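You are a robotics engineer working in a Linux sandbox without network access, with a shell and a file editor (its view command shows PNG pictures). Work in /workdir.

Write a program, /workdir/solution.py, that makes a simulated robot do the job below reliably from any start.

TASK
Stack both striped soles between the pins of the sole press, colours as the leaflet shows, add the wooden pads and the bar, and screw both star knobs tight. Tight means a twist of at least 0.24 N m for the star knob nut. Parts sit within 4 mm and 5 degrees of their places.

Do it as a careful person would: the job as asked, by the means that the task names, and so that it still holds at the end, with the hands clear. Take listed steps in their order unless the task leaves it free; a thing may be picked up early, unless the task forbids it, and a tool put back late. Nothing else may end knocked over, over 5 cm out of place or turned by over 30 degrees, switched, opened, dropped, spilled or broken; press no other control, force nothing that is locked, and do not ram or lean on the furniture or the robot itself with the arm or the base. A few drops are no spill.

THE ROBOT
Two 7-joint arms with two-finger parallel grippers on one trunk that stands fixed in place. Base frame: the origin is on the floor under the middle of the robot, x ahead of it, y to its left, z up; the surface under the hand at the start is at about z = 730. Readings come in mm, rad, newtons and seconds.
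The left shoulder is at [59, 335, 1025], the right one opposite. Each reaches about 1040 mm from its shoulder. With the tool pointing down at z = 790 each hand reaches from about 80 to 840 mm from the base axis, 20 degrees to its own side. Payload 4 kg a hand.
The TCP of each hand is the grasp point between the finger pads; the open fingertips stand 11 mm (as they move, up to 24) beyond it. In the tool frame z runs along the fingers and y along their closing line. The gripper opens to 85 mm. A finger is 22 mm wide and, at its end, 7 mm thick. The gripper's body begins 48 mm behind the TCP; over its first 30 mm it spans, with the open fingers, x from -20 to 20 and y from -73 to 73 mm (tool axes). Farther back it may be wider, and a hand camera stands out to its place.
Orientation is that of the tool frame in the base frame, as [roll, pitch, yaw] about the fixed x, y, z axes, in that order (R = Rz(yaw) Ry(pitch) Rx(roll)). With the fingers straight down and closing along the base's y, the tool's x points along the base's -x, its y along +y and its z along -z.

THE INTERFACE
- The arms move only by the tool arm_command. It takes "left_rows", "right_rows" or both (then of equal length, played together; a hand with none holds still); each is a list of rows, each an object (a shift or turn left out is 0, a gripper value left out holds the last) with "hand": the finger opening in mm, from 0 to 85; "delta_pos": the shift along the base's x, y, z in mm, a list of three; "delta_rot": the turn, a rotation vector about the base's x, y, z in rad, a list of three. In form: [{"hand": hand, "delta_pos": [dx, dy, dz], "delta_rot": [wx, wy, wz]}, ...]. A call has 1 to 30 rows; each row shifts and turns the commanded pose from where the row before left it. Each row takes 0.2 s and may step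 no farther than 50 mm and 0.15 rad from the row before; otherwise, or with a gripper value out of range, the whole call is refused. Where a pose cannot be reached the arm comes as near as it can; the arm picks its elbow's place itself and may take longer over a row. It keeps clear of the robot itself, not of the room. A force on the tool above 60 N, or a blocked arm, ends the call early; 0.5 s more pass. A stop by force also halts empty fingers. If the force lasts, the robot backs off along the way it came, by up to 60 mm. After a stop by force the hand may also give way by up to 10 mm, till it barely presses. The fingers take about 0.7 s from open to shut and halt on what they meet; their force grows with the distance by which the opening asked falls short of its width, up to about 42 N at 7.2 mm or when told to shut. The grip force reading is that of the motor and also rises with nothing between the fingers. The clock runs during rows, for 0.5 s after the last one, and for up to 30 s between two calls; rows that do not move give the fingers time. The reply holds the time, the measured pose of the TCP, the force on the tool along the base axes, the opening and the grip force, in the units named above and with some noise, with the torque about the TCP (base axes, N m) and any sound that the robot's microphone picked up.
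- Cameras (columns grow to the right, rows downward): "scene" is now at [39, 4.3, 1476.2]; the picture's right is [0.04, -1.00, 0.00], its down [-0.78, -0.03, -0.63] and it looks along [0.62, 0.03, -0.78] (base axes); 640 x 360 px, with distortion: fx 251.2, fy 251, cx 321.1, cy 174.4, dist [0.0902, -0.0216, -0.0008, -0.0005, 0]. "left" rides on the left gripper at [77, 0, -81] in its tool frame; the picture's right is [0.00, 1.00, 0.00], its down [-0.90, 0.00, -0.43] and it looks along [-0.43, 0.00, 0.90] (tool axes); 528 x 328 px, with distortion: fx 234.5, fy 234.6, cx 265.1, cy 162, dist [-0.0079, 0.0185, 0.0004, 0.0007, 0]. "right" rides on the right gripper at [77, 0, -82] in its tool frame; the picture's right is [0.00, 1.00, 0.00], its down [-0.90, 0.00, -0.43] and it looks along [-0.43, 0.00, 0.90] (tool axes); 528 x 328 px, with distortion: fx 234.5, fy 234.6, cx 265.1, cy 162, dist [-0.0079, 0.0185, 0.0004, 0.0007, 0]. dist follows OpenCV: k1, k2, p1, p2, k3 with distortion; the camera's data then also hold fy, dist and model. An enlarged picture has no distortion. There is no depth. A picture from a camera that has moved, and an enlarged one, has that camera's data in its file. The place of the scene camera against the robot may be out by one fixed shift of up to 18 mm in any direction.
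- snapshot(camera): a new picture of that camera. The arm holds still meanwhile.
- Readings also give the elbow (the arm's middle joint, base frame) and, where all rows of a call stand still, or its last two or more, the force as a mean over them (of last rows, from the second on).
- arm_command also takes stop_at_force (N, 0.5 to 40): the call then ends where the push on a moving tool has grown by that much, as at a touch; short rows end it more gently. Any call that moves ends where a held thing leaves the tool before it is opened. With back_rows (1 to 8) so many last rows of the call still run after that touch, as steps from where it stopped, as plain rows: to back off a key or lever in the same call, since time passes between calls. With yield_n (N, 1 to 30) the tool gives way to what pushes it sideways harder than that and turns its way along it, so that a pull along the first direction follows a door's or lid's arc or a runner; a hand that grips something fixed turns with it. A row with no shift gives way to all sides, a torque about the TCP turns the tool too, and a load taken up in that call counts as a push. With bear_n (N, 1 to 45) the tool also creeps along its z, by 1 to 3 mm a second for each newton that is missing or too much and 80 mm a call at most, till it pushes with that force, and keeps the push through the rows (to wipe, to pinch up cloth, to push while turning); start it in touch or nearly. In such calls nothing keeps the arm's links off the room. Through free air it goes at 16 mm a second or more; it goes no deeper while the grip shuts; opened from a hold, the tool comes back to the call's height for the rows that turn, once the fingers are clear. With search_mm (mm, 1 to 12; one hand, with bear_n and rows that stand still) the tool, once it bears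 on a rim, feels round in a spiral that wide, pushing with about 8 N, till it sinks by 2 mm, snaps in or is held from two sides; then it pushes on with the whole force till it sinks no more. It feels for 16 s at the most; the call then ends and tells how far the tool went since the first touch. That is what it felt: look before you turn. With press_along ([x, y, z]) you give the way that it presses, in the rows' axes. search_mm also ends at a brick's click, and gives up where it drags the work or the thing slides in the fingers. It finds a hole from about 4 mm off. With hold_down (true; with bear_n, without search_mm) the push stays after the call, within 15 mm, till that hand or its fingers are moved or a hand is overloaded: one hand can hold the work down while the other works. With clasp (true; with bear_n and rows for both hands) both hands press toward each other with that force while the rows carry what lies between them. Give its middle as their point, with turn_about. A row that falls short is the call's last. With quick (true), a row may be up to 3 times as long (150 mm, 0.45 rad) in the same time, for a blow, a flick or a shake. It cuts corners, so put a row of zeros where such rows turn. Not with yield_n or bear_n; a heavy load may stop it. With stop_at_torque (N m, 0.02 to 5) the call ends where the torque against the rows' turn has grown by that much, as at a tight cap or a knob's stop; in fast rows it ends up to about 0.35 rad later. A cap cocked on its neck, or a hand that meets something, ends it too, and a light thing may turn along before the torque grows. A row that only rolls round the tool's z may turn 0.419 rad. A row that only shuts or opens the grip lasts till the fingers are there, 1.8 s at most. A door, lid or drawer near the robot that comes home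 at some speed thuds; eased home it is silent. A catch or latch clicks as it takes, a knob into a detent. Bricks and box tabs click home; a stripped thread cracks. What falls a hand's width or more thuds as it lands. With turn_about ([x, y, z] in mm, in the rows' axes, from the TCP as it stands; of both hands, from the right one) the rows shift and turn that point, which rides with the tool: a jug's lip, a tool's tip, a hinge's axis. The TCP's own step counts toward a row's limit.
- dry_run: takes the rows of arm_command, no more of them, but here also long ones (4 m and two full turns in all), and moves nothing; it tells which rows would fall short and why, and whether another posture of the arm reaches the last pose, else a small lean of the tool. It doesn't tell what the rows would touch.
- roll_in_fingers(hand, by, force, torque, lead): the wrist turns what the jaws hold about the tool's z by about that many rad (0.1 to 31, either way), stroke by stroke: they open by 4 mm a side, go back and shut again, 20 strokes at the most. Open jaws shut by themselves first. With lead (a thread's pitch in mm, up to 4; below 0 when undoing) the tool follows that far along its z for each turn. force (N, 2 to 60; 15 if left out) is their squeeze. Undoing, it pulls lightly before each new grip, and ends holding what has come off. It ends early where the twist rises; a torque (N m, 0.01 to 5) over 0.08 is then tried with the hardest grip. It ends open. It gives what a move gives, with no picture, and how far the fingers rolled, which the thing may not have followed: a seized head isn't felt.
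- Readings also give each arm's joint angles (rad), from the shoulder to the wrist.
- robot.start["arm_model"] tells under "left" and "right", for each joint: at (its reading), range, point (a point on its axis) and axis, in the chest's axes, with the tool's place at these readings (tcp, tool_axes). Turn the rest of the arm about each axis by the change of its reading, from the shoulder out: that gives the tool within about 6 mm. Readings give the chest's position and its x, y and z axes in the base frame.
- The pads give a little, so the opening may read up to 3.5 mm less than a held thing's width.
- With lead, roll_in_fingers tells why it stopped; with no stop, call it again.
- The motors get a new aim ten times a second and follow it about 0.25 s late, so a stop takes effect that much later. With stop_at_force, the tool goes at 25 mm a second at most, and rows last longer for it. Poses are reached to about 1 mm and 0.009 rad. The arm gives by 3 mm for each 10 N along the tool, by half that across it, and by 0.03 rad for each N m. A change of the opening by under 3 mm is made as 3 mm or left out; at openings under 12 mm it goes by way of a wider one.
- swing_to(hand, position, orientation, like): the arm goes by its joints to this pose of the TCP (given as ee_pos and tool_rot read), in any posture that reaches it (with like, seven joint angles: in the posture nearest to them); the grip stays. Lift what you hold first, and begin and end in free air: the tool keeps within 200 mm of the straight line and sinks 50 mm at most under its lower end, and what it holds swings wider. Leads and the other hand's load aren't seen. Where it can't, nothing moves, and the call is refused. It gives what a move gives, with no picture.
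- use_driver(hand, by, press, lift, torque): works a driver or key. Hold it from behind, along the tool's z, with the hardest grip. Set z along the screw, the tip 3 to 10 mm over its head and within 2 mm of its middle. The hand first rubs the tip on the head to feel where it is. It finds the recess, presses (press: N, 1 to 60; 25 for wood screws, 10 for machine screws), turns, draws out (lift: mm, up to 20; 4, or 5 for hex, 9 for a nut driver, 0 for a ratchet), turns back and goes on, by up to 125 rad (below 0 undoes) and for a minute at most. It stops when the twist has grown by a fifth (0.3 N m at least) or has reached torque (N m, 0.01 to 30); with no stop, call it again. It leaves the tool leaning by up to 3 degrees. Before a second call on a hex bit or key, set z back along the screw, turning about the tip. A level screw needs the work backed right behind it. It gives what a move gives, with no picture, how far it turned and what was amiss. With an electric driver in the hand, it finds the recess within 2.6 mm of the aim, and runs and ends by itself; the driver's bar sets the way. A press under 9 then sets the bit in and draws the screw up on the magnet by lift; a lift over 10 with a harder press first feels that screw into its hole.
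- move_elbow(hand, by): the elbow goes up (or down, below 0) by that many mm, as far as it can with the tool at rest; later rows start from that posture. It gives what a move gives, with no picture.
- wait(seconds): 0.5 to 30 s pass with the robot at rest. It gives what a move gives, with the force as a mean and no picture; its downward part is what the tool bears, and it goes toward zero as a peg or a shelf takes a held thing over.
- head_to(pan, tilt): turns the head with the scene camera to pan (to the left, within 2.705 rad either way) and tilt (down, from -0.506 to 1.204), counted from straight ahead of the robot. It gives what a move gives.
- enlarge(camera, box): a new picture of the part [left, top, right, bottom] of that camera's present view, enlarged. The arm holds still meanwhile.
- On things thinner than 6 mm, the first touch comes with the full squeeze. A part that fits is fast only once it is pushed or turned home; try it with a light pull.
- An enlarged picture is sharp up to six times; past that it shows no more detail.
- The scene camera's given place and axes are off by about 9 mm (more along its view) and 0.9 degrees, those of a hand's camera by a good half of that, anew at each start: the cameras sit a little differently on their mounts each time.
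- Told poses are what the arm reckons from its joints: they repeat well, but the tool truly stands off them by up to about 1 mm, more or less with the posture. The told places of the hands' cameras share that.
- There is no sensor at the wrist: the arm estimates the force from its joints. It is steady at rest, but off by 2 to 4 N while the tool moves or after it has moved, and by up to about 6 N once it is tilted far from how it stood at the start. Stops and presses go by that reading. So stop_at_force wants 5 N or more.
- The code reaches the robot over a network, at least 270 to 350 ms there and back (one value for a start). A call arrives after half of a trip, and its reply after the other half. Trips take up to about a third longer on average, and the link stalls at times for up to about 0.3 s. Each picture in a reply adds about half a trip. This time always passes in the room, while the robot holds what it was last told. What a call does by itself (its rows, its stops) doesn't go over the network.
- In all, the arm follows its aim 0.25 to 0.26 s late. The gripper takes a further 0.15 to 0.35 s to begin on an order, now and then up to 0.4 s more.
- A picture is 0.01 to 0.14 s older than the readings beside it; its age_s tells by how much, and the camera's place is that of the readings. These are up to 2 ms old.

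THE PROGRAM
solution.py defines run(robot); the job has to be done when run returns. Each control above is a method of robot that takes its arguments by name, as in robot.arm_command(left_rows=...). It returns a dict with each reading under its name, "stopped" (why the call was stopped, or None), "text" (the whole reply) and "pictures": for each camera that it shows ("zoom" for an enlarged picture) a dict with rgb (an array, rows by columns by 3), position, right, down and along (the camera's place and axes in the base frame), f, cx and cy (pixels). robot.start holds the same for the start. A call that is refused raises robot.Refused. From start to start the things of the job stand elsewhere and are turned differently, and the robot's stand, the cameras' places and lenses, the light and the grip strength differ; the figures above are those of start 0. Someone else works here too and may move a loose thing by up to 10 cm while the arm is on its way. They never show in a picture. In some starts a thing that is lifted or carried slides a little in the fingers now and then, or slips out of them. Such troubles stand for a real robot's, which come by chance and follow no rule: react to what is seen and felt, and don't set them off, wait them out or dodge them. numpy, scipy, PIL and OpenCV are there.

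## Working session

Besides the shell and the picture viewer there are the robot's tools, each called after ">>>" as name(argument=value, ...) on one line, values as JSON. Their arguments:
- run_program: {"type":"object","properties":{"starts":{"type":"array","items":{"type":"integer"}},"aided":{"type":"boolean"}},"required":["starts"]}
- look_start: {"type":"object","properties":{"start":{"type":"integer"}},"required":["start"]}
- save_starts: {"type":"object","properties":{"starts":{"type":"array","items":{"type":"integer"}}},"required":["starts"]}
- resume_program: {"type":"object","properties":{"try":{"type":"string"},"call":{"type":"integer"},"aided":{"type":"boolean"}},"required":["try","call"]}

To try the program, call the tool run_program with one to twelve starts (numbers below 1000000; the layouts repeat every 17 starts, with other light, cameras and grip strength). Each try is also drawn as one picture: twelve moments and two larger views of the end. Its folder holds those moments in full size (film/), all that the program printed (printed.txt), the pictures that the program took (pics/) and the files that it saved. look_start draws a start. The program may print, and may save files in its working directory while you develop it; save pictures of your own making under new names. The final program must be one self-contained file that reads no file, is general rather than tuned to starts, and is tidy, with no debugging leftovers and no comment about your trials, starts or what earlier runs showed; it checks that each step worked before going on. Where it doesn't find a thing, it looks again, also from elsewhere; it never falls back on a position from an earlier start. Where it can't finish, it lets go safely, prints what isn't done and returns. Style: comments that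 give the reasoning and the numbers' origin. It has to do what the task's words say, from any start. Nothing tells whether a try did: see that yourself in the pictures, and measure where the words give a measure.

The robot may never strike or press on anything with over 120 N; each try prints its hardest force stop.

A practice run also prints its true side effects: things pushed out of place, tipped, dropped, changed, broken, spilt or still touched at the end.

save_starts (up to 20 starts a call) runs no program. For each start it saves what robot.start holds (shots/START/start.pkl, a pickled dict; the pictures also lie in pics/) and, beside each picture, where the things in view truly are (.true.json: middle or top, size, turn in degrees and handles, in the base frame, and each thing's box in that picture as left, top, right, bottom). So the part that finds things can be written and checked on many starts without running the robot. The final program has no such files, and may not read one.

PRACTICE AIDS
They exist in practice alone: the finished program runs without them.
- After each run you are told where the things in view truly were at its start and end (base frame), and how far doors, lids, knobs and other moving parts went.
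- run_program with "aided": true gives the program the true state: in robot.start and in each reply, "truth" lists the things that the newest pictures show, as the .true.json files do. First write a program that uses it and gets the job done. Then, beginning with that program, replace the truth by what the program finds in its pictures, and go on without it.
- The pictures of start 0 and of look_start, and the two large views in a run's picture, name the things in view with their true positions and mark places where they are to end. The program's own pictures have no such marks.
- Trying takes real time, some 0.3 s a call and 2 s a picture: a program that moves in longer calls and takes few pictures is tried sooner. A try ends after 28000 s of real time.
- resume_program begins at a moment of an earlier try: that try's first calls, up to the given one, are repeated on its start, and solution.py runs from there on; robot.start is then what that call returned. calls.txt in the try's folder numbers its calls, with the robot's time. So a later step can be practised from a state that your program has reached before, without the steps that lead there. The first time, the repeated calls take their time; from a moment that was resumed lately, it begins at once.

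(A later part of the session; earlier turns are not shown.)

>>> run_program(starts=[24,30,105,113,114,115,116,117,118,119,120,121])

```text
start 24: the program ran to its end; ended at 1333 s after 454 calls; force stops 0; side effects: none; picture: runs/040_start24/film.png
truly, at the start (base frame, mm): black sole layer middle [633.0, 175.0, 745.0], turned 88.0 degrees; orange sole layer middle [456.0, 269.0, 745.0], turned 88.0 degrees; white sole layer middle [629.0, 87.0, 745.0], turned 88.0 degrees; blue sole layer middle [450.0, 93.0, 745.0], turned 88.0 degrees; yellow sole layer middle [636.0, 263.0, 745.0], turned 88.0 degrees; pressure pad middle [453.0, 181.0, 749.0], turned 88.0 degrees; black sole layer middle [441.0, -429.0, 745.0], turned -90.0 degrees; orange sole layer middle [620.0, -518.0, 745.0], turned -90.0 degrees; white sole layer middle [441.0, -341.0, 745.0], turned -90.0 degrees; blue sole layer middle [621.0, -430.0, 745.0], turned -90.0 degrees; yellow sole layer middle [440.0, -517.0, 745.0], turned -90.0 degrees; pressure pad middle [621.0, -342.0, 749.0], turned -90.0 degrees; press bar middle [683.0, -113.0, 737.0], turned -92.0 degrees; star knob nut middle [368.0, -224.0, 740.0], turned -84.0 degrees; star knob nut middle [436.0, -134.0, 740.0], turned 39.0 degrees; slatted rest middle [543.0, 178.0, 736.0], turned -92.0 degrees
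truly, at the end (base frame, mm): black sole layer middle [550.0, -72.0, 745.0], turned 91.0 degrees; orange sole layer middle [550.0, -72.0, 751.0], turned 90.0 degrees; white sole layer middle [550.0, -72.0, 757.0], turned 91.0 degrees; blue sole layer middle [549.0, -72.0, 763.0], turned 91.0 degrees; yellow sole layer middle [549.0, -72.0, 769.0], turned 91.0 degrees; pressure pad middle [549.0, -72.0, 779.0], turned 90.0 degrees; black sole layer middle [549.0, -167.0, 745.0], turned -90.0 degrees; orange sole layer middle [549.0, -168.0, 751.0], turned -91.0 degrees; white sole layer middle [550.0, -168.0, 757.0], turned -91.0 degrees; blue sole layer middle [549.0, -167.0, 763.0], turned -90.0 degrees; yellow sole layer middle [549.0, -168.0, 769.0], turned -90.0 degrees; pressure pad middle [550.0, -167.0, 778.0], turned -90.0 degrees; press bar middle [549.0, -120.0, 793.0], turned -90.0 degrees; star knob nut middle [550.0, -4.0, 810.0], turned 173.0 degrees; star knob nut middle [550.0, -236.0, 810.0], turned -169.0 degrees; slatted rest middle [531.0, -430.0, 736.0], turned -90.0 degrees
eft knob holds a twist of 0.38 N m.
Not done: nothing
.                                                                                                                                                                                                                                                                                                                                                                                                               
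.                                                                                                                                                                                                                                                                                                                                                                                                               
.                                                                                                                                                                                                                                                                                                                                                                                                               
.                                                                                                                                                                                                                                                                                                                                                                                                               
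.                                                                                                                                                                                                                                                                                                                                                                                                               
.                                                                                                                                                                                                                                                                                                                                                                                                               
END calls 454 t 1332.9 cpu 41.229663569

start 30: the program ran to its end; ended at 1312 s after 474 calls; force stops 0; side effects: none; picture: runs/040_start30/film.png
truly, at the start (base frame, mm): black sole layer middle [697.0, 213.0, 745.0], turned 91.0 degrees; orange sole layer middle [515.0, 297.0, 745.0], turned 91.0 degrees; white sole layer middle [700.0, 125.0, 745.0], turned 91.0 degrees; blue sole layer middle [520.0, 121.0, 745.0], turned 91.0 degrees; yellow sole layer middle [695.0, 301.0, 745.0], turned 91.0 degrees; pressure pad middle [517.0, 209.0, 749.0], turned 91.0 degrees; black sole layer middle [496.0, -466.0, 745.0], turned -82.0 degrees; orange sole layer middle [686.0, -530.0, 745.0], turned -82.0 degrees; white sole layer middle [484.0, -379.0, 745.0], turned -82.0 degrees; blue sole layer middle [674.0, -442.0, 745.0], turned -82.0 degrees; yellow sole layer middle [507.0, -553.0, 745.0], turned -82.0 degrees; pressure pad middle [662.0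, -355.0, 749.0], turned -82.0 degrees; press bar middle [721.0, -102.0, 737.0], turned -95.0 degrees; star knob nut middle [411.0, -146.0, 740.0], turned -94.0 degrees; star knob nut middle [434.0, -276.0, 740.0], turned 88.0 degrees; slatted rest middle [585.0, -455.0, 736.0], turned -82.0 degrees
truly, at the end (base frame, mm): black sole layer middle [550.0, -72.0, 745.0], turned 91.0 degrees; orange sole layer middle [550.0, -72.0, 751.0], turned 91.0 degrees; white sole layer middle [550.0, -72.0, 757.0], turned 91.0 degrees; blue sole layer middle [550.0, -72.0, 763.0], turned 91.0 degrees; yellow sole layer middle [550.0, -72.0, 769.0], turned 91.0 degrees; pressure pad middle [550.0, -72.0, 779.0], turned 90.0 degrees; black sole layer middle [550.0, -167.0, 745.0], turned -91.0 degrees; orange sole layer middle [550.0, -168.0, 751.0], turned -91.0 degrees; white sole layer middle [549.0, -168.0, 757.0], turned -91.0 degrees; blue sole layer middle [550.0, -167.0, 763.0], turned -91.0 degrees; yellow sole layer middle [550.0, -167.0, 769.0], turned -91.0 degrees; pressure pad middle [550.0, -167.0, 778.0], turned -90.0 degrees; press bar middle [550.0, -120.0, 793.0], turned 90.0 degrees; star knob nut middle [550.0, -236.0, 810.0], turned 35.0 degrees; star knob nut middle [550.0, -4.0, 810.0], turned -41.0 degrees; header card middle [545.0, -708.0, 805.0], turned 0.0 degrees
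eft knob holds a twist of 0.49 N m.
Not done: nothing
.                                                                                                                                                                                                                                                                                                                                                                                                               
.                                                                                                                                                                                                                                                                                                                                                                                                               
.                                                                                                                                                                                                                                                                                                                                                                                                               
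.                                                                                                                                                                                                                                                                                                                                                                                                               
.                                                                                                                                                                                                                                                                                                                                                                                                               
.                                                                                                                                                                                                                                                                                                                                                                                                               
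END calls 474 t 1311.9 cpu 42.811807526

start 105: the program ran to its end; ended at 1404 s after 470 calls; force stops 0; side effects: none; picture: runs/040_start105/film.png
truly, at the start (base frame, mm): black sole layer middle [666.0, 221.0, 745.0], turned 84.0 degrees; orange sole layer middle [496.0, 327.0, 745.0], turned 84.0 degrees; white sole layer middle [657.0, 133.0, 745.0], turned 84.0 degrees; blue sole layer middle [478.0, 151.0, 745.0], turned 84.0 degrees; yellow sole layer middle [675.0, 308.0, 745.0], turned 84.0 degrees; pressure pad middle [487.0, 239.0, 749.0], turned 84.0 degrees; black sole layer middle [493.0, -410.0, 745.0], turned -83.0 degrees; orange sole layer middle [682.0, -475.0, 745.0], turned -83.0 degrees; white sole layer middle [482.0, -322.0, 745.0], turned -83.0 degrees; blue sole layer middle [672.0, -388.0, 745.0], turned -83.0 degrees; yellow sole layer middle [504.0, -497.0, 745.0], turned -83.0 degrees; pressure pad middle [661.0, -300.0, 749.0], turned -83.0 degrees; press bar middle [704.0, -69.0, 737.0], turned -94.0 degrees; star knob nut middle [423.0, -32.0, 740.0], turned 17.0 degrees; star knob nut middle [394.0, -151.0, 740.0], turned 153.0 degrees; slatted rest middle [583.0, -399.0, 736.0], turned -83.0 degrees
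truly, at the end (base frame, mm): black sole layer middle [550.0, -22.0, 745.0], turned 91.0 degrees; orange sole layer middle [550.0, -22.0, 751.0], turned 90.0 degrees; white sole layer middle [550.0, -22.0, 757.0], turned 90.0 degrees; blue sole layer middle [550.0, -22.0, 763.0], turned 91.0 degrees; yellow sole layer middle [549.0, -22.0, 769.0], turned 91.0 degrees; pressure pad middle [550.0, -23.0, 779.0], turned 90.0 degrees; black sole layer middle [550.0, -118.0, 745.0], turned -91.0 degrees; orange sole layer middle [550.0, -118.0, 751.0], turned -91.0 degrees; white sole layer middle [550.0, -118.0, 757.0], turned -91.0 degrees; blue sole layer middle [550.0, -117.0, 763.0], turned -90.0 degrees; yellow sole layer middle [550.0, -118.0, 768.0], turned -91.0 degrees; pressure pad middle [550.0, -117.0, 778.0], turned -90.0 degrees; press bar middle [549.0, -70.0, 793.0], turned -90.0 degrees; star knob nut middle [550.0, -186.0, 810.0], turned 78.0 degrees; star knob nut middle [550.0, 46.0, 810.0], turned 42.0 degrees; header card middle [545.0, -658.0, 805.0], turned 0.0 degrees
eft knob holds a twist of 0.46 N m.
Not done: nothing
.                                                                                                                                                                                                                                                                                                                                                                                                               
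.                                                                                                                                                                                                                                                                                                                                                                                                               
.                                                                                                                                                                                                                                                                                                                                                                                                               
.                                                                                                                                                                                                                                                                                                                                                                                                               
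.                                                                                                                                                                                                                                                                                                                                                                                                               
.                                                                                                                                                                                                                                                                                                                                                                                                               
END calls 470 t 1403.5 cpu 42.069623183

start 113: the program ran to its end; ended at 730 s after 369 calls; force stops 0; side effects: sole knob1 on the floor; picture: runs/040_start113/film.png
truly, at the start (base frame, mm): black sole layer middle [710.0, 182.0, 745.0], turned 87.0 degrees; orange sole layer middle [534.0, 278.0, 745.0], turned 87.0 degrees; white sole layer middle [706.0, 94.0, 745.0], turned 87.0 degrees; blue sole layer middle [526.0, 102.0, 745.0], turned 87.0 degrees; yellow sole layer middle [714.0, 270.0, 745.0], turned 87.0 degrees; pressure pad middle [530.0, 190.0, 749.0], turned 87.0 degrees; black sole layer middle [529.0, -441.0, 745.0], turned -80.0 degrees; orange sole layer middle [722.0, -496.0, 745.0], turned -80.0 degrees; white sole layer middle [514.0, -354.0, 745.0], turned -80.0 degrees; blue sole layer middle [706.0, -409.0, 745.0], turned -80.0 degrees; yellow sole layer middle [545.0, -528.0, 745.0], turned -80.0 degrees; pressure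 pad middle [691.0, -323.0, 749.0], turned -80.0 degrees; press bar middle [723.0, -120.0, 737.0], turned -90.0 degrees; star knob nut middle [433.0, -182.0, 740.0], turned 121.0 degrees; star knob nut middle [455.0, -120.0, 740.0], turned 70.0 degrees; slatted rest middle [621.0, 186.0, 736.0], turned -93.0 degrees
truly, at the end (base frame, mm): 
 is nowhere to be seen.
Not done: left knob, right knob
.                                                                                                                                                                                                                                                                                                                                                                                                               
.                                                                                                                                                                                                                                                                                                                                                                                                               
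.                                                                                                                                                                                                                                                                                                                                                                                                               
.                                                                                                                                                                                                                                                                                                                                                                                                               
.                                                                                                                                                                                                                                                                                                                                                                                                               
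.                                                                                                                                                                                                                                                                                                                                                                                                               
END calls 369 t 730.3 cpu 63.68846496

start 114: the program ran to its end; ended at 1296 s after 450 calls; force stops 0; side effects: none; picture: runs/040_start114/film.png
truly, at the start (base frame, mm): black sole layer middle [702.0, 180.0, 745.0], turned 88.0 degrees; orange sole layer middle [526.0, 275.0, 745.0], turned 88.0 degrees; white sole layer middle [698.0, 92.0, 745.0], turned 88.0 degrees; blue sole layer middle [518.0, 99.0, 745.0], turned 88.0 degrees; yellow sole layer middle [705.0, 268.0, 745.0], turned 88.0 degrees; pressure pad middle [522.0, 187.0, 749.0], turned 88.0 degrees; black sole layer middle [526.0, -449.0, 745.0], turned -91.0 degrees; orange sole layer middle [705.0, -540.0, 745.0], turned -91.0 degrees; white sole layer middle [527.0, -361.0, 745.0], turned -91.0 degrees; blue sole layer middle [706.0, -452.0, 745.0], turned -91.0 degrees; yellow sole layer middle [525.0, -537.0, 745.0], turned -91.0 degrees; pressure pad middle [707.0, -364.0, 749.0], turned -91.0 degrees; press bar middle [717.0, -106.0, 737.0], turned -89.0 degrees; star knob nut middle [484.0, -66.0, 740.0], turned -47.0 degrees; star knob nut middle [419.0, -82.0, 740.0], turned 177.0 degrees; slatted rest middle [612.0, 184.0, 736.0], turned -92.0 degrees
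truly, at the end (base frame, mm): black sole layer middle [599.0, -72.0, 745.0], turned 91.0 degrees; orange sole layer middle [600.0, -72.0, 751.0], turned 91.0 degrees; white sole layer middle [599.0, -72.0, 757.0], turned 91.0 degrees; blue sole layer middle [599.0, -72.0, 763.0], turned 91.0 degrees; yellow sole layer middle [600.0, -72.0, 769.0], turned 91.0 degrees; pressure pad middle [600.0, -72.0, 779.0], turned 90.0 degrees; black sole layer middle [600.0, -168.0, 745.0], turned -90.0 degrees; orange sole layer middle [600.0, -168.0, 751.0], turned -91.0 degrees; white sole layer middle [599.0, -168.0, 757.0], turned -91.0 degrees; blue sole layer middle [600.0, -167.0, 763.0], turned -90.0 degrees; yellow sole layer middle [600.0, -168.0, 769.0], turned -90.0 degrees; pressure pad middle [600.0, -167.0, 779.0], turned -90.0 degrees; press bar middle [600.0, -120.0, 793.0], turned -90.0 degrees; star knob nut middle [600.0, -236.0, 810.0], turned 69.0 degrees; star knob nut middle [600.0, -4.0, 810.0], turned 128.0 degrees; header card middle [595.0, -708.0, 805.0], turned 0.0 degrees
eft knob holds a twist of 0.56 N m.
Not done: nothing
.                                                                                                                                                                                                                                                                                                                                                                                                               
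.                                                                                                                                                                                                                                                                                                                                                                                                               
.                                                                                                                                                                                                                                                                                                                                                                                                               
.                                                                                                                                                                                                                                                                                                                                                                                                               
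.                                                                                                                                                                                                                                                                                                                                                                                                               
.                                                                                                                                                                                                                                                                                                                                                                                                               
END calls 450 t 1295.7 cpu 43.754694808

start 115: the program ran to its end; ended at 1337 s after 482 calls; force stops 0; side effects: none; picture: runs/040_start115/film.png
truly, at the start (base frame, mm): black sole layer middle [697.0, 213.0, 745.0], turned 91.0 degrees; orange sole layer middle [515.0, 297.0, 745.0], turned 91.0 degrees; white sole layer middle [700.0, 125.0, 745.0], turned 91.0 degrees; blue sole layer middle [520.0, 121.0, 745.0], turned 91.0 degrees; yellow sole layer middle [695.0, 301.0, 745.0], turned 91.0 degrees; pressure pad middle [517.0, 209.0, 749.0], turned 91.0 degrees; black sole layer middle [496.0, -466.0, 745.0], turned -82.0 degrees; orange sole layer middle [686.0, -530.0, 745.0], turned -82.0 degrees; white sole layer middle [484.0, -379.0, 745.0], turned -82.0 degrees; blue sole layer middle [674.0, -442.0, 745.0], turned -82.0 degrees; yellow sole layer middle [507.0, -553.0, 745.0], turned -82.0 degrees; pressure pad middle [662.0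, -355.0, 749.0], turned -82.0 degrees; press bar middle [721.0, -102.0, 737.0], turned -95.0 degrees; star knob nut middle [411.0, -146.0, 740.0], turned -94.0 degrees; star knob nut middle [434.0, -276.0, 740.0], turned 88.0 degrees; slatted rest middle [585.0, -455.0, 736.0], turned -82.0 degrees
truly, at the end (base frame, mm): black sole layer middle [550.0, -72.0, 745.0], turned 91.0 degrees; orange sole layer middle [550.0, -72.0, 751.0], turned 90.0 degrees; white sole layer middle [550.0, -72.0, 757.0], turned 91.0 degrees; blue sole layer middle [549.0, -72.0, 763.0], turned 91.0 degrees; yellow sole layer middle [550.0, -73.0, 769.0], turned 91.0 degrees; pressure pad middle [549.0, -72.0, 779.0], turned 90.0 degrees; black sole layer middle [550.0, -168.0, 745.0], turned -91.0 degrees; orange sole layer middle [550.0, -167.0, 751.0], turned -90.0 degrees; white sole layer middle [549.0, -167.0, 757.0], turned -90.0 degrees; blue sole layer middle [550.0, -167.0, 763.0], turned -91.0 degrees; yellow sole layer middle [550.0, -167.0, 768.0], turned -90.0 degrees; pressure pad middle [550.0, -168.0, 778.0], turned -90.0 degrees; press bar middle [550.0, -121.0, 793.0], turned -90.0 degrees; star knob nut middle [550.0, -236.0, 810.0], turned -81.0 degrees; star knob nut middle [550.0, -4.0, 810.0], turned -40.0 degrees; header card middle [545.0, -708.0, 805.0], turned 0.0 degrees
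eft knob holds a twist of 0.75 N m.
Not done: nothing
.                                                                                                                                                                                                                                                                                                                                                                                                               
.                                                                                                                                                                                                                                                                                                                                                                                                               
.                                                                                                                                                                                                                                                                                                                                                                                                               
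.                                                                                                                                                                                                                                                                                                                                                                                                               
.                                                                                                                                                                                                                                                                                                                                                                                                               
.                                                                                                                                                                                                                                                                                                                                                                                                               
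END calls 482 t 1336.4 cpu 41.617532656

start 116: the program ran to its end; ended at 1401 s after 483 calls; force stops 0; side effects: none; picture: runs/040_start116/film.png
truly, at the start (base frame, mm): black sole layer middle [629.0, 261.0, 745.0], turned 88.0 degrees; orange sole layer middle [452.0, 354.0, 745.0], turned 88.0 degrees; white sole layer middle [626.0, 173.0, 745.0], turned 88.0 degrees; blue sole layer middle [447.0, 178.0, 745.0], turned 88.0 degrees; yellow sole layer middle [632.0, 348.0, 745.0], turned 88.0 degrees; pressure pad middle [449.0, 266.0, 749.0], turned 88.0 degrees; black sole layer middle [537.0, -328.0, 745.0], turned -101.0 degrees; orange sole layer middle [698.0, -447.0, 745.0], turned -101.0 degrees; white sole layer middle [553.0, -241.0, 745.0], turned -101.0 degrees; blue sole layer middle [714.0, -361.0, 745.0], turned -101.0 degrees; yellow sole layer middle [521.0, -414.0, 745.0], turned -101.0 degrees; pressure pad middle [757.0, -234.0, 748.0], turned 96.0 degrees; press bar middle [725.0, -10.0, 737.0], turned -85.0 degrees; star knob nut middle [389.0, 63.0, 740.0], turned -91.0 degrees; star knob nut middle [423.0, -113.0, 740.0], turned -154.0 degrees; slatted rest middle [625.0, -345.0, 736.0], turned -101.0 degrees
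truly, at the end (base frame, mm): black sole layer middle [549.0, 28.0, 745.0], turned 90.0 degrees; orange sole layer middle [550.0, 28.0, 751.0], turned 91.0 degrees; white sole layer middle [550.0, 28.0, 757.0], turned 91.0 degrees; blue sole layer middle [550.0, 27.0, 763.0], turned 90.0 degrees; yellow sole layer middle [549.0, 28.0, 769.0], turned 91.0 degrees; pressure pad middle [550.0, 28.0, 779.0], turned 90.0 degrees; black sole layer middle [550.0, -68.0, 745.0], turned -91.0 degrees; orange sole layer middle [550.0, -67.0, 751.0], turned -90.0 degrees; white sole layer middle [550.0, -67.0, 757.0], turned -91.0 degrees; blue sole layer middle [550.0, -67.0, 763.0], turned -91.0 degrees; yellow sole layer middle [550.0, -67.0, 768.0], turned -91.0 degrees; pressure pad middle [550.0, -68.0, 778.0], turned -90.0 degrees; press bar middle [550.0, -20.0, 793.0], turned -90.0 degrees; star knob nut middle [550.0, 96.0, 810.0], turned 170.0 degrees; star knob nut middle [550.0, -136.0, 810.0], turned -67.0 degrees; header card middle [545.0, -608.0, 805.0], turned 0.0 degrees
eft knob holds a twist of 0.74 N m.
Not done: nothing
.                                                                                                                                                                                                                                                                                                                                                                                                               
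.                                                                                                                                                                                                                                                                                                                                                                                                               
.                                                                                                                                                                                                                                                                                                                                                                                                               
.                                                                                                                                                                                                                                                                                                                                                                                                               
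.                                                                                                                                                                                                                                                                                                                                                                                                               
.                                                                                                                                                                                                                                                                                                                                                                                                               
END calls 483 t 1400.7 cpu 44.238318437

start 117: the program ran to its end; ended at 1334 s after 469 calls; force stops 0; side effects: none; picture: runs/040_start117/film.png
truly, at the start (base frame, mm): black sole layer middle [611.0, 322.0, 745.0], turned 92.0 degrees; orange sole layer middle [428.0, 404.0, 745.0], turned 92.0 degrees; white sole layer middle [614.0, 234.0, 745.0], turned 92.0 degrees; blue sole layer middle [434.0, 228.0, 745.0], turned 92.0 degrees; yellow sole layer middle [608.0, 410.0, 745.0], turned 92.0 degrees; pressure pad middle [431.0, 316.0, 749.0], turned 92.0 degrees; black sole layer middle [437.0, -354.0, 745.0], turned -91.0 degrees; orange sole layer middle [615.0, -445.0, 745.0], turned -91.0 degrees; white sole layer middle [439.0, -266.0, 745.0], turned -91.0 degrees; blue sole layer middle [617.0, -357.0, 745.0], turned -91.0 degrees; yellow sole layer middle [436.0, -442.0, 745.0], turned -91.0 degrees; pressure pad middle [619.0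, -269.0, 749.0], turned -91.0 degrees; press bar middle [692.0, -14.0, 737.0], turned -90.0 degrees; star knob nut middle [405.0, 84.0, 740.0], turned 11.0 degrees; star knob nut middle [428.0, -29.0, 740.0], turned -139.0 degrees; slatted rest middle [527.0, -356.0, 736.0], turned -91.0 degrees
truly, at the end (base frame, mm): black sole layer middle [550.0, 28.0, 745.0], turned 91.0 degrees; orange sole layer middle [550.0, 28.0, 751.0], turned 90.0 degrees; white sole layer middle [550.0, 28.0, 757.0], turned 91.0 degrees; blue sole layer middle [550.0, 27.0, 763.0], turned 91.0 degrees; yellow sole layer middle [551.0, 27.0, 769.0], turned 90.0 degrees; pressure pad middle [549.0, 27.0, 779.0], turned 90.0 degrees; black sole layer middle [551.0, -68.0, 745.0], turned -90.0 degrees; orange sole layer middle [550.0, -67.0, 751.0], turned -90.0 degrees; white sole layer middle [550.0, -68.0, 757.0], turned -91.0 degrees; blue sole layer middle [549.0, -68.0, 763.0], turned -90.0 degrees; yellow sole layer middle [549.0, -68.0, 769.0], turned -91.0 degrees; pressure pad middle [550.0, -68.0, 778.0], turned -90.0 degrees; press bar middle [549.0, -20.0, 793.0], turned -90.0 degrees; star knob nut middle [550.0, -136.0, 810.0], turned 66.0 degrees; star knob nut middle [550.0, 96.0, 810.0], turned 107.0 degrees; header card middle [545.0, -608.0, 805.0], turned 0.0 degrees
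eft knob holds a twist of 0.48 N m.
Not done: nothing
.                                                                                                                                                                                                                                                                                                                                                                                                               
.                                                                                                                                                                                                                                                                                                                                                                                                               
.                                                                                                                                                                                                                                                                                                                                                                                                               
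.                                                                                                                                                                                                                                                                                                                                                                                                               
.                                                                                                                                                                                                                                                                                                                                                                                                               
.                                                                                                                                                                                                                                                                                                                                                                                                               
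END calls 469 t 1334.0 cpu 43.085149902

start 118: the program ran to its end; ended at 1382 s after 486 calls; force stops 0; side effects: none; picture: runs/040_start118/film.png
truly, at the start (base frame, mm): black sole layer middle [720.0, 269.0, 745.0], turned 88.0 degrees; orange sole layer middle [543.0, 364.0, 745.0], turned 88.0 degrees; white sole layer middle [716.0, 181.0, 745.0], turned 88.0 degrees; blue sole layer middle [537.0, 188.0, 745.0], turned 88.0 degrees; yellow sole layer middle [723.0, 357.0, 745.0], turned 88.0 degrees; pressure pad middle [540.0, 276.0, 749.0], turned 88.0 degrees; black sole layer middle [558.0, -366.0, 745.0], turned -79.0 degrees; orange sole layer middle [752.0, -419.0, 745.0], turned -79.0 degrees; white sole layer middle [542.0, -280.0, 745.0], turned -79.0 degrees; blue sole layer middle [735.0, -332.0, 745.0], turned -79.0 degrees; yellow sole layer middle [575.0, -453.0, 745.0], turned -79.0 degrees; pressure pad middle [718.0, -246.0, 749.0], turned -79.0 degrees; press bar middle [825.0, -29.0, 737.0], turned -96.0 degrees; star knob nut middle [491.0, -98.0, 740.0], turned -129.0 degrees; star knob nut middle [523.0, 38.0, 740.0], turned -9.0 degrees; slatted rest middle [647.0, -350.0, 736.0], turned -79.0 degrees
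truly, at the end (base frame, mm): black sole layer middle [650.0, 27.0, 745.0], turned 90.0 degrees; orange sole layer middle [650.0, 28.0, 751.0], turned 91.0 degrees; white sole layer middle [650.0, 28.0, 757.0], turned 91.0 degrees; blue sole layer middle [650.0, 28.0, 763.0], turned 91.0 degrees; yellow sole layer middle [649.0, 28.0, 769.0], turned 91.0 degrees; pressure pad middle [650.0, 28.0, 779.0], turned 90.0 degrees; black sole layer middle [650.0, -68.0, 745.0], turned -91.0 degrees; orange sole layer middle [650.0, -67.0, 751.0], turned -89.0 degrees; white sole layer middle [651.0, -67.0, 757.0], turned -91.0 degrees; blue sole layer middle [650.0, -67.0, 763.0], turned -90.0 degrees; yellow sole layer middle [649.0, -67.0, 768.0], turned -91.0 degrees; pressure pad middle [650.0, -67.0, 778.0], turned -90.0 degrees; press bar middle [650.0, -20.0, 793.0], turned -90.0 degrees; star knob nut middle [650.0, 96.0, 810.0], turned 117.0 degrees; star knob nut middle [650.0, -136.0, 810.0], turned 106.0 degrees; header card middle [645.0, -608.0, 805.0], turned 0.0 degrees
eft knob holds a twist of 0.40 N m.
Not done: nothing
.                                                                                                                                                                                                                                                                                                                                                                                                               
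.                                                                                                                                                                                                                                                                                                                                                                                                               
.                                                                                                                                                                                                                                                                                                                                                                                                               
.                                                                                                                                                                                                                                                                                                                                                                                                               
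.                                                                                                                                                                                                                                                                                                                                                                                                               
.                                                                                                                                                                                                                                                                                                                                                                                                               
END calls 486 t 1381.6 cpu 43.538592361

start 119: the program ran to its end; ended at 1321 s after 447 calls; force stops 0; side effects: none; picture: runs/040_start119/film.png
truly, at the start (base frame, mm): black sole layer middle [723.0, 334.0, 745.0], turned 84.0 degrees; orange sole layer middle [553.0, 440.0, 745.0], turned 84.0 degrees; white sole layer middle [714.0, 247.0, 745.0], turned 84.0 degrees; blue sole layer middle [535.0, 265.0, 745.0], turned 84.0 degrees; yellow sole layer middle [732.0, 422.0, 745.0], turned 84.0 degrees; pressure pad middle [544.0, 353.0, 749.0], turned 84.0 degrees; black sole layer middle [533.0, -267.0, 745.0], turned -87.0 degrees; orange sole layer middle [718.0, -344.0, 745.0], turned -87.0 degrees; white sole layer middle [527.0, -179.0, 745.0], turned -87.0 degrees; blue sole layer middle [712.0, -256.0, 745.0], turned -87.0 degrees; yellow sole layer middle [538.0, -355.0, 745.0], turned -87.0 degrees; pressure pad middle [707.0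, -169.0, 749.0], turned -87.0 degrees; press bar middle [789.0, 20.0, 737.0], turned -90.0 degrees; star knob nut middle [532.0, 108.0, 740.0], turned 135.0 degrees; star knob nut middle [492.0, -22.0, 740.0], turned 129.0 degrees; slatted rest middle [623.0, -262.0, 736.0], turned -87.0 degrees
truly, at the end (base frame, mm): black sole layer middle [650.0, 77.0, 745.0], turned 91.0 degrees; orange sole layer middle [650.0, 77.0, 751.0], turned 91.0 degrees; white sole layer middle [650.0, 78.0, 757.0], turned 91.0 degrees; blue sole layer middle [650.0, 77.0, 763.0], turned 90.0 degrees; yellow sole layer middle [650.0, 78.0, 769.0], turned 91.0 degrees; pressure pad middle [650.0, 77.0, 779.0], turned 90.0 degrees; black sole layer middle [649.0, -17.0, 745.0], turned -90.0 degrees; orange sole layer middle [650.0, -17.0, 751.0], turned -90.0 degrees; white sole layer middle [650.0, -18.0, 757.0], turned -91.0 degrees; blue sole layer middle [650.0, -18.0, 763.0], turned -90.0 degrees; yellow sole layer middle [650.0, -18.0, 769.0], turned -91.0 degrees; pressure pad middle [649.0, -17.0, 779.0], turned -90.0 degrees; press bar middle [650.0, 29.0, 793.0], turned -90.0 degrees; star knob nut middle [650.0, -86.0, 810.0], turned 174.0 degrees; star knob nut middle [650.0, 146.0, 810.0], turned 80.0 degrees; header card middle [645.0, -558.0, 805.0], turned 0.0 degrees
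eft knob holds a twist of 0.38 N m.
Not done: nothing
.                                                                                                                                                                                                                                                                                                                                                                                                               
.                                                                                                                                                                                                                                                                                                                                                                                                               
.                                                                                                                                                                                                                                                                                                                                                                                                               
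.                                                                                                                                                                                                                                                                                                                                                                                                               
.                                                                                                                                                                                                                                                                                                                                                                                                               
.                                                                                                                                                                                                                                                                                                                                                                                                               
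END calls 447 t 1321.2 cpu 40.504908888

start 120: the program ran to its end; ended at 1314 s after 455 calls; force stops 0; side effects: none; picture: runs/040_start120/film.png
truly, at the start (base frame, mm): black sole layer middle [772.0, 235.0, 745.0], turned 82.0 degrees; orange sole layer middle [605.0, 346.0, 745.0], turned 82.0 degrees; white sole layer middle [760.0, 147.0, 745.0], turned 82.0 degrees; blue sole layer middle [582.0, 172.0, 745.0], turned 82.0 degrees; yellow sole layer middle [784.0, 322.0, 745.0], turned 82.0 degrees; pressure pad middle [594.0, 259.0, 749.0], turned 82.0 degrees; black sole layer middle [546.0, -394.0, 745.0], turned -81.0 degrees; orange sole layer middle [737.0, -455.0, 745.0], turned -81.0 degrees; white sole layer middle [533.0, -307.0, 745.0], turned -81.0 degrees; blue sole layer middle [724.0, -368.0, 745.0], turned -81.0 degrees; yellow sole layer middle [559.0, -481.0, 745.0], turned -81.0 degrees; pressure pad middle [711.0, -281.0, 749.0], turned -81.0 degrees; press bar middle [781.0, -55.0, 737.0], turned -98.0 degrees; star knob nut middle [537.0, -70.0, 740.0], turned 99.0 degrees; star knob nut middle [475.0, -178.0, 740.0], turned 154.0 degrees; slatted rest middle [636.0, -381.0, 736.0], turned -81.0 degrees
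truly, at the end (base frame, mm): black sole layer middle [650.0, -22.0, 745.0], turned 90.0 degrees; orange sole layer middle [649.0, -22.0, 751.0], turned 91.0 degrees; white sole layer middle [649.0, -22.0, 757.0], turned 90.0 degrees; blue sole layer middle [650.0, -23.0, 763.0], turned 91.0 degrees; yellow sole layer middle [650.0, -23.0, 769.0], turned 91.0 degrees; pressure pad middle [650.0, -23.0, 779.0], turned 90.0 degrees; blue sole layer middle [649.0, -118.0, 763.0], turned -91.0 degrees; pressure pad middle [650.0, -118.0, 778.0], turned -90.0 degrees; press bar middle [649.0, -70.0, 793.0], turned -90.0 degrees; star knob nut middle [650.0, -186.0, 810.0], turned 72.0 degrees; star knob nut middle [650.0, 46.0, 810.0], turned 45.0 degrees; header card middle [645.0, -658.0, 805.0], turned 0.0 degrees; slatted rest middle [636.0, -381.0, 736.0], turned -81.0 degrees; one-slot divider middle [645.0, -693.0, 755.0], turned 0.0 degrees; three-slot divider middle [645.0, -731.0, 755.0], turned 0.0 degrees
eft knob holds a twist of 0.62 N m.
Not done: nothing
.                                                                                                                                                                                                                                                                                                                                                                                                               
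.                                                                                                                                                                                                                                                                                                                                                                                                               
.                                                                                                                                                                                                                                                                                                                                                                                                               
.                                                                                                                                                                                                                                                                                                                                                                                                               
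.                                                                                                                                                                                                                                                                                                                                                                                                               
.                                                                                                                                                                                                                                                                                                                                                                                                               
END calls 455 t 1313.7 cpu 41.400117736

start 121: the program ran to its end; ended at 1303 s after 472 calls; force stops 0; side effects: none; picture: runs/040_start121/film.png
truly, at the start (base frame, mm): black sole layer middle [671.0, 278.0, 745.0], turned 89.0 degrees; orange sole layer middle [493.0, 370.0, 745.0], turned 89.0 degrees; white sole layer middle [669.0, 190.0, 745.0], turned 89.0 degrees; blue sole layer middle [489.0, 194.0, 745.0], turned 89.0 degrees; yellow sole layer middle [673.0, 366.0, 745.0], turned 89.0 degrees; pressure pad middle [491.0, 282.0, 749.0], turned 89.0 degrees; black sole layer middle [502.0, -336.0, 745.0], turned -95.0 degrees; orange sole layer middle [673.0, -440.0, 745.0], turned -95.0 degrees; white sole layer middle [510.0, -248.0, 745.0], turned -95.0 degrees; blue sole layer middle [681.0, -352.0, 745.0], turned -95.0 degrees; yellow sole layer middle [494.0, -423.0, 745.0], turned -95.0 degrees; pressure pad middle [689.0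, -264.0, 749.0], turned -95.0 degrees; press bar middle [740.0, -6.0, 737.0], turned -99.0 degrees; star knob nut middle [487.0, -148.0, 740.0], turned 59.0 degrees; star knob nut middle [473.0, -13.0, 740.0], turned -129.0 degrees; slatted rest middle [592.0, -344.0, 736.0], turned -95.0 degrees
truly, at the end (base frame, mm): black sole layer middle [600.0, 28.0, 745.0], turned 91.0 degrees; orange sole layer middle [600.0, 27.0, 751.0], turned 90.0 degrees; white sole layer middle [600.0, 28.0, 757.0], turned 90.0 degrees; blue sole layer middle [600.0, 28.0, 763.0], turned 90.0 degrees; yellow sole layer middle [600.0, 28.0, 769.0], turned 90.0 degrees; pressure pad middle [600.0, 27.0, 779.0], turned 90.0 degrees; black sole layer middle [601.0, -67.0, 745.0], turned -91.0 degrees; white sole layer middle [600.0, -68.0, 757.0], turned -91.0 degrees; blue sole layer middle [600.0, -67.0, 763.0], turned -90.0 degrees; pressure pad middle [600.0, -67.0, 778.0], turned -90.0 degrees; press bar middle [600.0, -19.0, 793.0], turned -90.0 degrees; star knob nut middle [600.0, -136.0, 810.0], turned -176.0 degrees; star knob nut middle [600.0, 96.0, 810.0], turned 63.0 degrees; header card middle [595.0, -608.0, 805.0], turned 0.0 degrees; one-slot divider middle [595.0, -643.0, 755.0], turned 0.0 degrees; slatted rest middle [592.0, -344.0, 736.0], turned -95.0 degrees
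eft knob holds a twist of 0.96 N m.
Not done: nothing
.                                                                                                                                                                                                                                                                                                                                                                                                               
.                                                                                                                                                                                                                                                                                                                                                                                                               
.                                                                                                                                                                                                                                                                                                                                                                                                               
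.                                                                                                                                                                                                                                                                                                                                                                                                               
.                                                                                                                                                                                                                                                                                                                                                                                                               
.                                                                                                                                                                                                                                                                                                                                                                                                               
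END calls 472 t 1302.6 cpu 41.355314225
```

```bash
cd /workdir; for k in 24 30 105 113 114 115 116 117 118 119 120 121; do echo "=== $k"; grep -E "^The |SWING|OVERLOOK|ELBOW|REFUSED|EXTRA|STOP|FAILED|Error" runs/040_start$k/printed.txt | grep -v "holds a twist" | cut -c1-170 | head -12; done; awk '/^== left knob/{f=1} f' runs/040_start113/printed.txt | head -20 | cut -c1-230
```

```text
=== 24
   SWING 2 right [ 380. -500. 1020.] [-0.48, 0.16, 0.02, 1.77, -0.01, 1.21, 0.1] [117.2, -366.1, 1440.1] 85.3
   STOP call 348 arm_command stopped in row 6 (right hand): the force on the tool changed by as much as was asked; the commanded pose now lies on the row's line, as far a
   STOP call 349 arm_command stopped in row 3 (right hand): it sank and bears again, or is held from two sides; the commanded pose is now the measured one
   EXTRA call 349 {'the right tool went since the first touch': [1.4, 0.5, -11.3]}
   STOP call 363 roll_in_fingers the twist at the wrist rose to the torque asked for
   STOP call 364 roll_in_fingers the twist at the wrist rose to the torque asked for
   STOP call 365 roll_in_fingers the twist at the wrist rose to the torque asked for
   STOP call 380 roll_in_fingers the twist at the wrist rose to the torque asked for
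   STOP call 381 roll_in_fingers the twist at the wrist rose to the torque asked for
   STOP call 382 roll_in_fingers the twist at the wrist rose to the torque asked for
=== 30
   SWING 2 right [ 380. -500. 1020.] [-0.52, 0.16, -0.04, 1.77, 0.01, 1.21, 0.08] [116.0, -369.0, 1440.1] 85.3
   SWING 101 left [ 380.  500. 1020.] [-0.5, 0.16, -0.0, 1.77, -0.0, 1.21, 0.1] [117.1, 367.1, 1439.9] 52.5
   STOP call 295 arm_command stopped in row 7 (right hand): the held thing left the tool; the commanded pose is now the measured one
The bar: the right arm did not arrive (stopped in row 7 (right hand): the held thing left the tool; the commanded pose is now the measured one).
OVERLOOK [299] bar [0.98] [ 722.4 -103.1  850. ] sup 0.98 n4 [ 726.9 -101.3  743.9] [-1.05, -2.01, -3.65]  cpu 0.6
   STOP call 371 roll_in_fingers the twist at the wrist rose to the torque asked for
   STOP call 372 roll_in_fingers the twist at the wrist rose to the torque asked for
   STOP call 373 roll_in_fingers the twist at the wrist rose to the torque asked for
   STOP call 387 roll_in_fingers the twist at the wrist rose to the torque asked for
   STOP call 388 roll_in_fingers the twist at the wrist rose to the torque asked for
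   STOP call 389 roll_in_fingers the twist at the wrist rose to the torque asked for
=== 105
   SWING 2 right [ 380. -500. 1020.] [-0.5, 0.16, -0.01, 1.77, 0.0, 1.21, 0.09] [117.1, -368.0, 1440.2] 85.1
   STOP call 369 roll_in_fingers the twist at the wrist rose to the torque asked for
   STOP call 370 roll_in_fingers the twist at the wrist rose to the torque asked for
   STOP call 371 roll_in_fingers the twist at the wrist rose to the torque asked for
   STOP call 386 roll_in_fingers the twist at the wrist rose to the torque asked for
   STOP call 387 roll_in_fingers the twist at the wrist rose to the torque asked for
   STOP call 388 roll_in_fingers the twist at the wrist rose to the torque asked for
   STOP call 389 roll_in_fingers the twist at the wrist rose to the torque asked for
   STOP call 390 roll_in_fingers the twist at the wrist rose to the torque asked for
=== 113
   SWING 2 right [ 380. -500. 1020.] [-0.55, 0.17, -0.07, 1.76, 0.01, 1.22, 0.08] [117.0, -371.0, 1439.9] 85.1
The bar: it does not sit in its place.
   STOP call 335 arm_command stopped in row 5 (left hand): the held thing left the tool; the commanded pose is now the measured one
The left knob: the left arm did not arrive (stopped in row 5 (left hand): the held thing left the tool; the commanded pose is now the measured one).
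   EXTRA call 336 {'heard': 'thud, thud'}
OVERLOOK [340] left knob^ [0.57, 0.6] [ 454.5 -120.   835.3] sup 0.60 n120 [394.6 -18.7 772.7] [0.79, 11.54, 0.86]  cpu 2.1
OVERLOOK [346] left knob^ [0.46, 0.46] [ 490.7 -120.   742.2] sup 0.46 n120 [ 521.8 -234.3  754.2] [1.81, 9.27, 27.94]  cpu 2.0
OVERLOOK [348] left knob [0.59, 0.57] [ 690.7 -121.   742.4] sup 0.59 n120 [ 601.7 -223.5  764.2] [-21.93, 7.0, 18.75]  cpu 2.1
OVERLOOK [351] left knob [0.72, 0.55] [491.7  80.  742.3] sup 0.72 n120 [376.7   8.8 716.8] [-13.3, -55.27, 24.99]  cpu 2.1
OVERLOOK [353] left knob^ [0.56, 0.59] [691.7  79.  742.5] sup 0.59 n118 [749.7  61.9 730.2] [-13.13, -9.24, -3.1]  cpu 2.0
OVERLOOK [356] left knob^ [0.52, 0.57] [ 489.7 -320.   742.1] sup 0.57 n120 [ 377.7 -217.8  732.6] [3.09, -54.44, -6.15]  cpu 2.1
OVERLOOK [358] left knob^ [0.66, 0.73] [ 689.7 -321.   742.2] sup 0.73 n112 [ 676.2 -215.9  805.7] [34.5, 10.59, 17.27]  cpu 2.0
=== 114
   SWING 2 right [ 380. -500. 1020.] [-0.53, 0.17, -0.04, 1.76, 0.01, 1.22, 0.08] [117.0, -369.9, 1439.9] 85.2
   STOP call 367 roll_in_fingers the twist at the wrist rose to the torque asked for
   STOP call 368 roll_in_fingers the twist at the wrist rose to the torque asked for
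   STOP call 369 roll_in_fingers the twist at the wrist rose to the torque asked for
   STOP call 384 roll_in_fingers the twist at the wrist rose to the torque asked for
   STOP call 385 roll_in_fingers the twist at the wrist rose to the torque asked for
   STOP call 386 roll_in_fingers the twist at the wrist rose to the torque asked for
=== 115
   SWING 272 left [ 380.  500. 1020.] [-0.5, 0.16, -0.0, 1.76, -0.0, 1.22, 0.09] [117.1, 367.1, 1440.3] 51.4
   STOP call 336 arm_command stopped in row 7 (right hand): the force on the tool changed by as much as was asked; the commanded pose now lies on the row's line, as far a
   STOP call 337 arm_command stopped in row 3 (right hand): it sank and bears again, or is held from two sides; the commanded pose is now the measured one
   EXTRA call 337 {'the right tool went since the first touch': [1.0, -1.2, -10.5]}
   STOP call 371 roll_in_fingers the twist at the wrist rose to the torque asked for
   STOP call 372 roll_in_fingers the twist at the wrist rose to the torque asked for
   STOP call 373 roll_in_fingers the twist at the wrist rose to the torque asked for
   STOP call 387 roll_in_fingers the twist at the wrist rose to the torque asked for
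   STOP call 388 roll_in_fingers the twist at the wrist rose to the torque asked for
   STOP call 389 roll_in_fingers the twist at the wrist rose to the torque asked for
=== 116
The bar: it cannot be made out in the fingers.
   STOP call 375 roll_in_fingers the twist at the wrist rose to the torque asked for
   STOP call 376 roll_in_fingers the twist at the wrist rose to the torque asked for
   STOP call 377 roll_in_fingers the twist at the wrist rose to the torque asked for
   STOP call 392 roll_in_fingers the twist at the wrist rose to the torque asked for
   STOP call 393 roll_in_fingers the twist at the wrist rose to the torque asked for
   STOP call 394 roll_in_fingers the twist at the wrist rose to the torque asked for
   STOP call 395 roll_in_fingers the twist at the wrist rose to the torque asked for
=== 117
   STOP call 362 roll_in_fingers the twist at the wrist rose to the torque asked for
   STOP call 363 roll_in_fingers the twist at the wrist rose to the torque asked for
   STOP call 364 roll_in_fingers the twist at the wrist rose to the torque asked for
   STOP call 379 roll_in_fingers the twist at the wrist rose to the torque asked for
   STOP call 380 roll_in_fingers the twist at the wrist rose to the torque asked for
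   STOP call 381 roll_in_fingers the twist at the wrist rose to the torque asked for
=== 118
   STOP call 292 arm_command stopped in row 7 (right hand): the held thing left the tool; the commanded pose is now the measured one
The bar: it does not come along.
   STOP call 305 arm_command stopped in row 6 (right hand): the held thing left the tool; the commanded pose is now the measured one
The bar: the right arm did not arrive (stopped in row 6 (right hand): the held thing left the tool; the commanded pose is now the measured one).
OVERLOOK [309] bar [0.91] [829.9 -31.7 836.5] sup 0.91 n4 [834.1 -30.3 744.4] [-2.89, -3.88, -5.75]  cpu 0.7
  [339 t656] look left knob FAILED sup 0.00 n1 [489.4 -96.4 743.8] [-0.69, -1.04, 11.52]   | seat [-159.4 -192.5  -77.2]
The left knob: it is not where it was.
OVERLOOK [343] left knob [0.92, 0.74] [491.  -97.5 750.9] sup 0.92 n8 [ 517.4 -191.4  750.3] [1.58, -0.63, 17.2]  cpu 0.2
   STOP call 380 arm_command stopped in row 7 (right hand): the force on the tool changed by as much as was asked; the commanded pose now lies on the row's line, as far a
   STOP call 381 arm_command stopped in row 3 (right hand): it sank and bears again, or is held from two sides; the commanded pose is now the measured one
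   EXTRA call 381 {'the right tool went since the first touch': [1.4, 0.0, -11.2]}
   STOP call 394 roll_in_fingers the twist at the wrist rose to the torque asked for
=== 119
   SWING 1 left [ 380.  500. 1020.] [-0.52, 0.16, -0.04, 1.77, 0.01, 1.21, 0.08] [116.9, 368.8, 1440.0] 85.2
   STOP call 364 roll_in_fingers the twist at the wrist rose to the torque asked for
   STOP call 365 roll_in_fingers the twist at the wrist rose to the torque asked for
   STOP call 366 roll_in_fingers the twist at the wrist rose to the torque asked for
   STOP call 381 roll_in_fingers the twist at the wrist rose to the torque asked for
   STOP call 382 roll_in_fingers the twist at the wrist rose to the torque asked for
   STOP call 383 roll_in_fingers the twist at the wrist rose to the torque asked for
=== 120
   STOP call 356 roll_in_fingers the twist at the wrist rose to the torque asked for
   STOP call 357 roll_in_fingers the twist at the wrist rose to the torque asked for
   STOP call 358 roll_in_fingers the twist at the wrist rose to the torque asked for
   STOP call 373 roll_in_fingers the twist at the wrist rose to the torque asked for
   STOP call 374 roll_in_fingers the twist at the wrist rose to the torque asked for
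   STOP call 375 roll_in_fingers the twist at the wrist rose to the torque asked for
=== 121
   STOP call 357 roll_in_fingers the twist at the wrist rose to the torque asked for
   STOP call 358 roll_in_fingers the twist at the wrist rose to the torque asked for
   STOP call 359 roll_in_fingers the twist at the wrist rose to the torque asked for
   STOP call 374 roll_in_fingers the twist at the wrist rose to the torque asked for
   STOP call 375 roll_in_fingers the twist at the wrist rose to the torque asked for
   STOP call 376 roll_in_fingers the twist at the wrist rose to the torque asked for
== left knob at call 327 t 630
GRIP left knob left hold [ 0.   0.  11.4] [-0.0, 0.0, -36.0] roll [0. 0. 0.] cpu 0.0 [0.681, 1.192, -0.091, 0.414, 0.091, 1.538, 0.862]
      free [ 454.8 -120.5  751. ] [-1.28, -3.22, -2.28] 0.97
  [329 t634] look left knob sup 0.99 n3 [ 455.3 -120.7  751.3] [-0.0, -0.0, -1.79]   | seat [-145.4 -116.9  -69.9]
      free [ 455.7 -121.2  753.2] [-0.29, -1.2, -2.01] 0.95
  [331 t636] look left knob sup 0.93 n3 [ 454.8 -120.5  751.3] [0.0, -0.0, -1.66]   | seat [-145.9 -116.7  -69.9]
      reach [ 454.8 -120.5  762.7] [0.0, -0.0, -37.66] aside 0.0 room 5.4
   STOP call 335 arm_command stopped in row 5 (left hand): the held thing left the tool; the commanded pose is now the measured one
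The left knob: the left arm did not arrive (stopped in row 5 (left hand): the held thing left the tool; the commanded pose is now the measured one).
   EXTRA call 336 {'heard': 'thud, thud'}
OVERLOOK [340] left knob^ [0.57, 0.6] [ 454.5 -120.   835.3] sup 0.60 n120 [394.6 -18.7 772.7] [0.79, 11.54, 0.86]  cpu 2.1
SURVEY cpu 0.6
    left knob [ 454.5 -120.   835.3] [-0.14, -0.18, -1.78] [0.55, 0.51, 0.49, 0.48, 0.46, 0.44]
OVERLOOK [346] left knob^ [0.46, 0.46] [ 490.7 -120.   742.2] sup 0.46 n120 [ 521.8 -234.3  754.2] [1.81, 9.27, 27.94]  cpu 2.0
OVERLOOK [348] left knob [0.59, 0.57] [ 690.7 -121.   742.4] sup 0.59 n120 [ 601.7 -223.5  764.2] [-21.93, 7.0, 18.75]  cpu 2.1
OVERLOOK [351] left knob [0.72, 0.55] [491.7  80.  742.3] sup 0.72 n120 [376.7   8.8 716.8] [-13.3, -55.27, 24.99]  cpu 2.1
OVERLOOK [353] left knob^ [0.56, 0.59] [691.7  79.  742.5] sup 0.59 n118 [749.7  61.9 730.2] [-13.13, -9.24, -3.1]  cpu 2.0
OVERLOOK [356] left knob^ [0.52, 0.57] [ 489.7 -320.   742.1] sup 0.57 n120 [ 377.7 -217.8  732.6] [3.09, -54.44, -6.15]  cpu 2.1
OVERLOOK [358] left knob^ [0.66, 0.73] [ 689.7 -321.   742.2] sup 0.73 n112 [ 676.2 -215.9  805.7] [34.5, 10.59, 17.27]  cpu 2.0
OVERLOOK [361] left knob^ [0.6, 0.64] [492.7 280.  742.5] sup 0.64 n108 [386.9 325.2 744.6] [5.62, -54.37, -11.93]  cpu 2.0
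```

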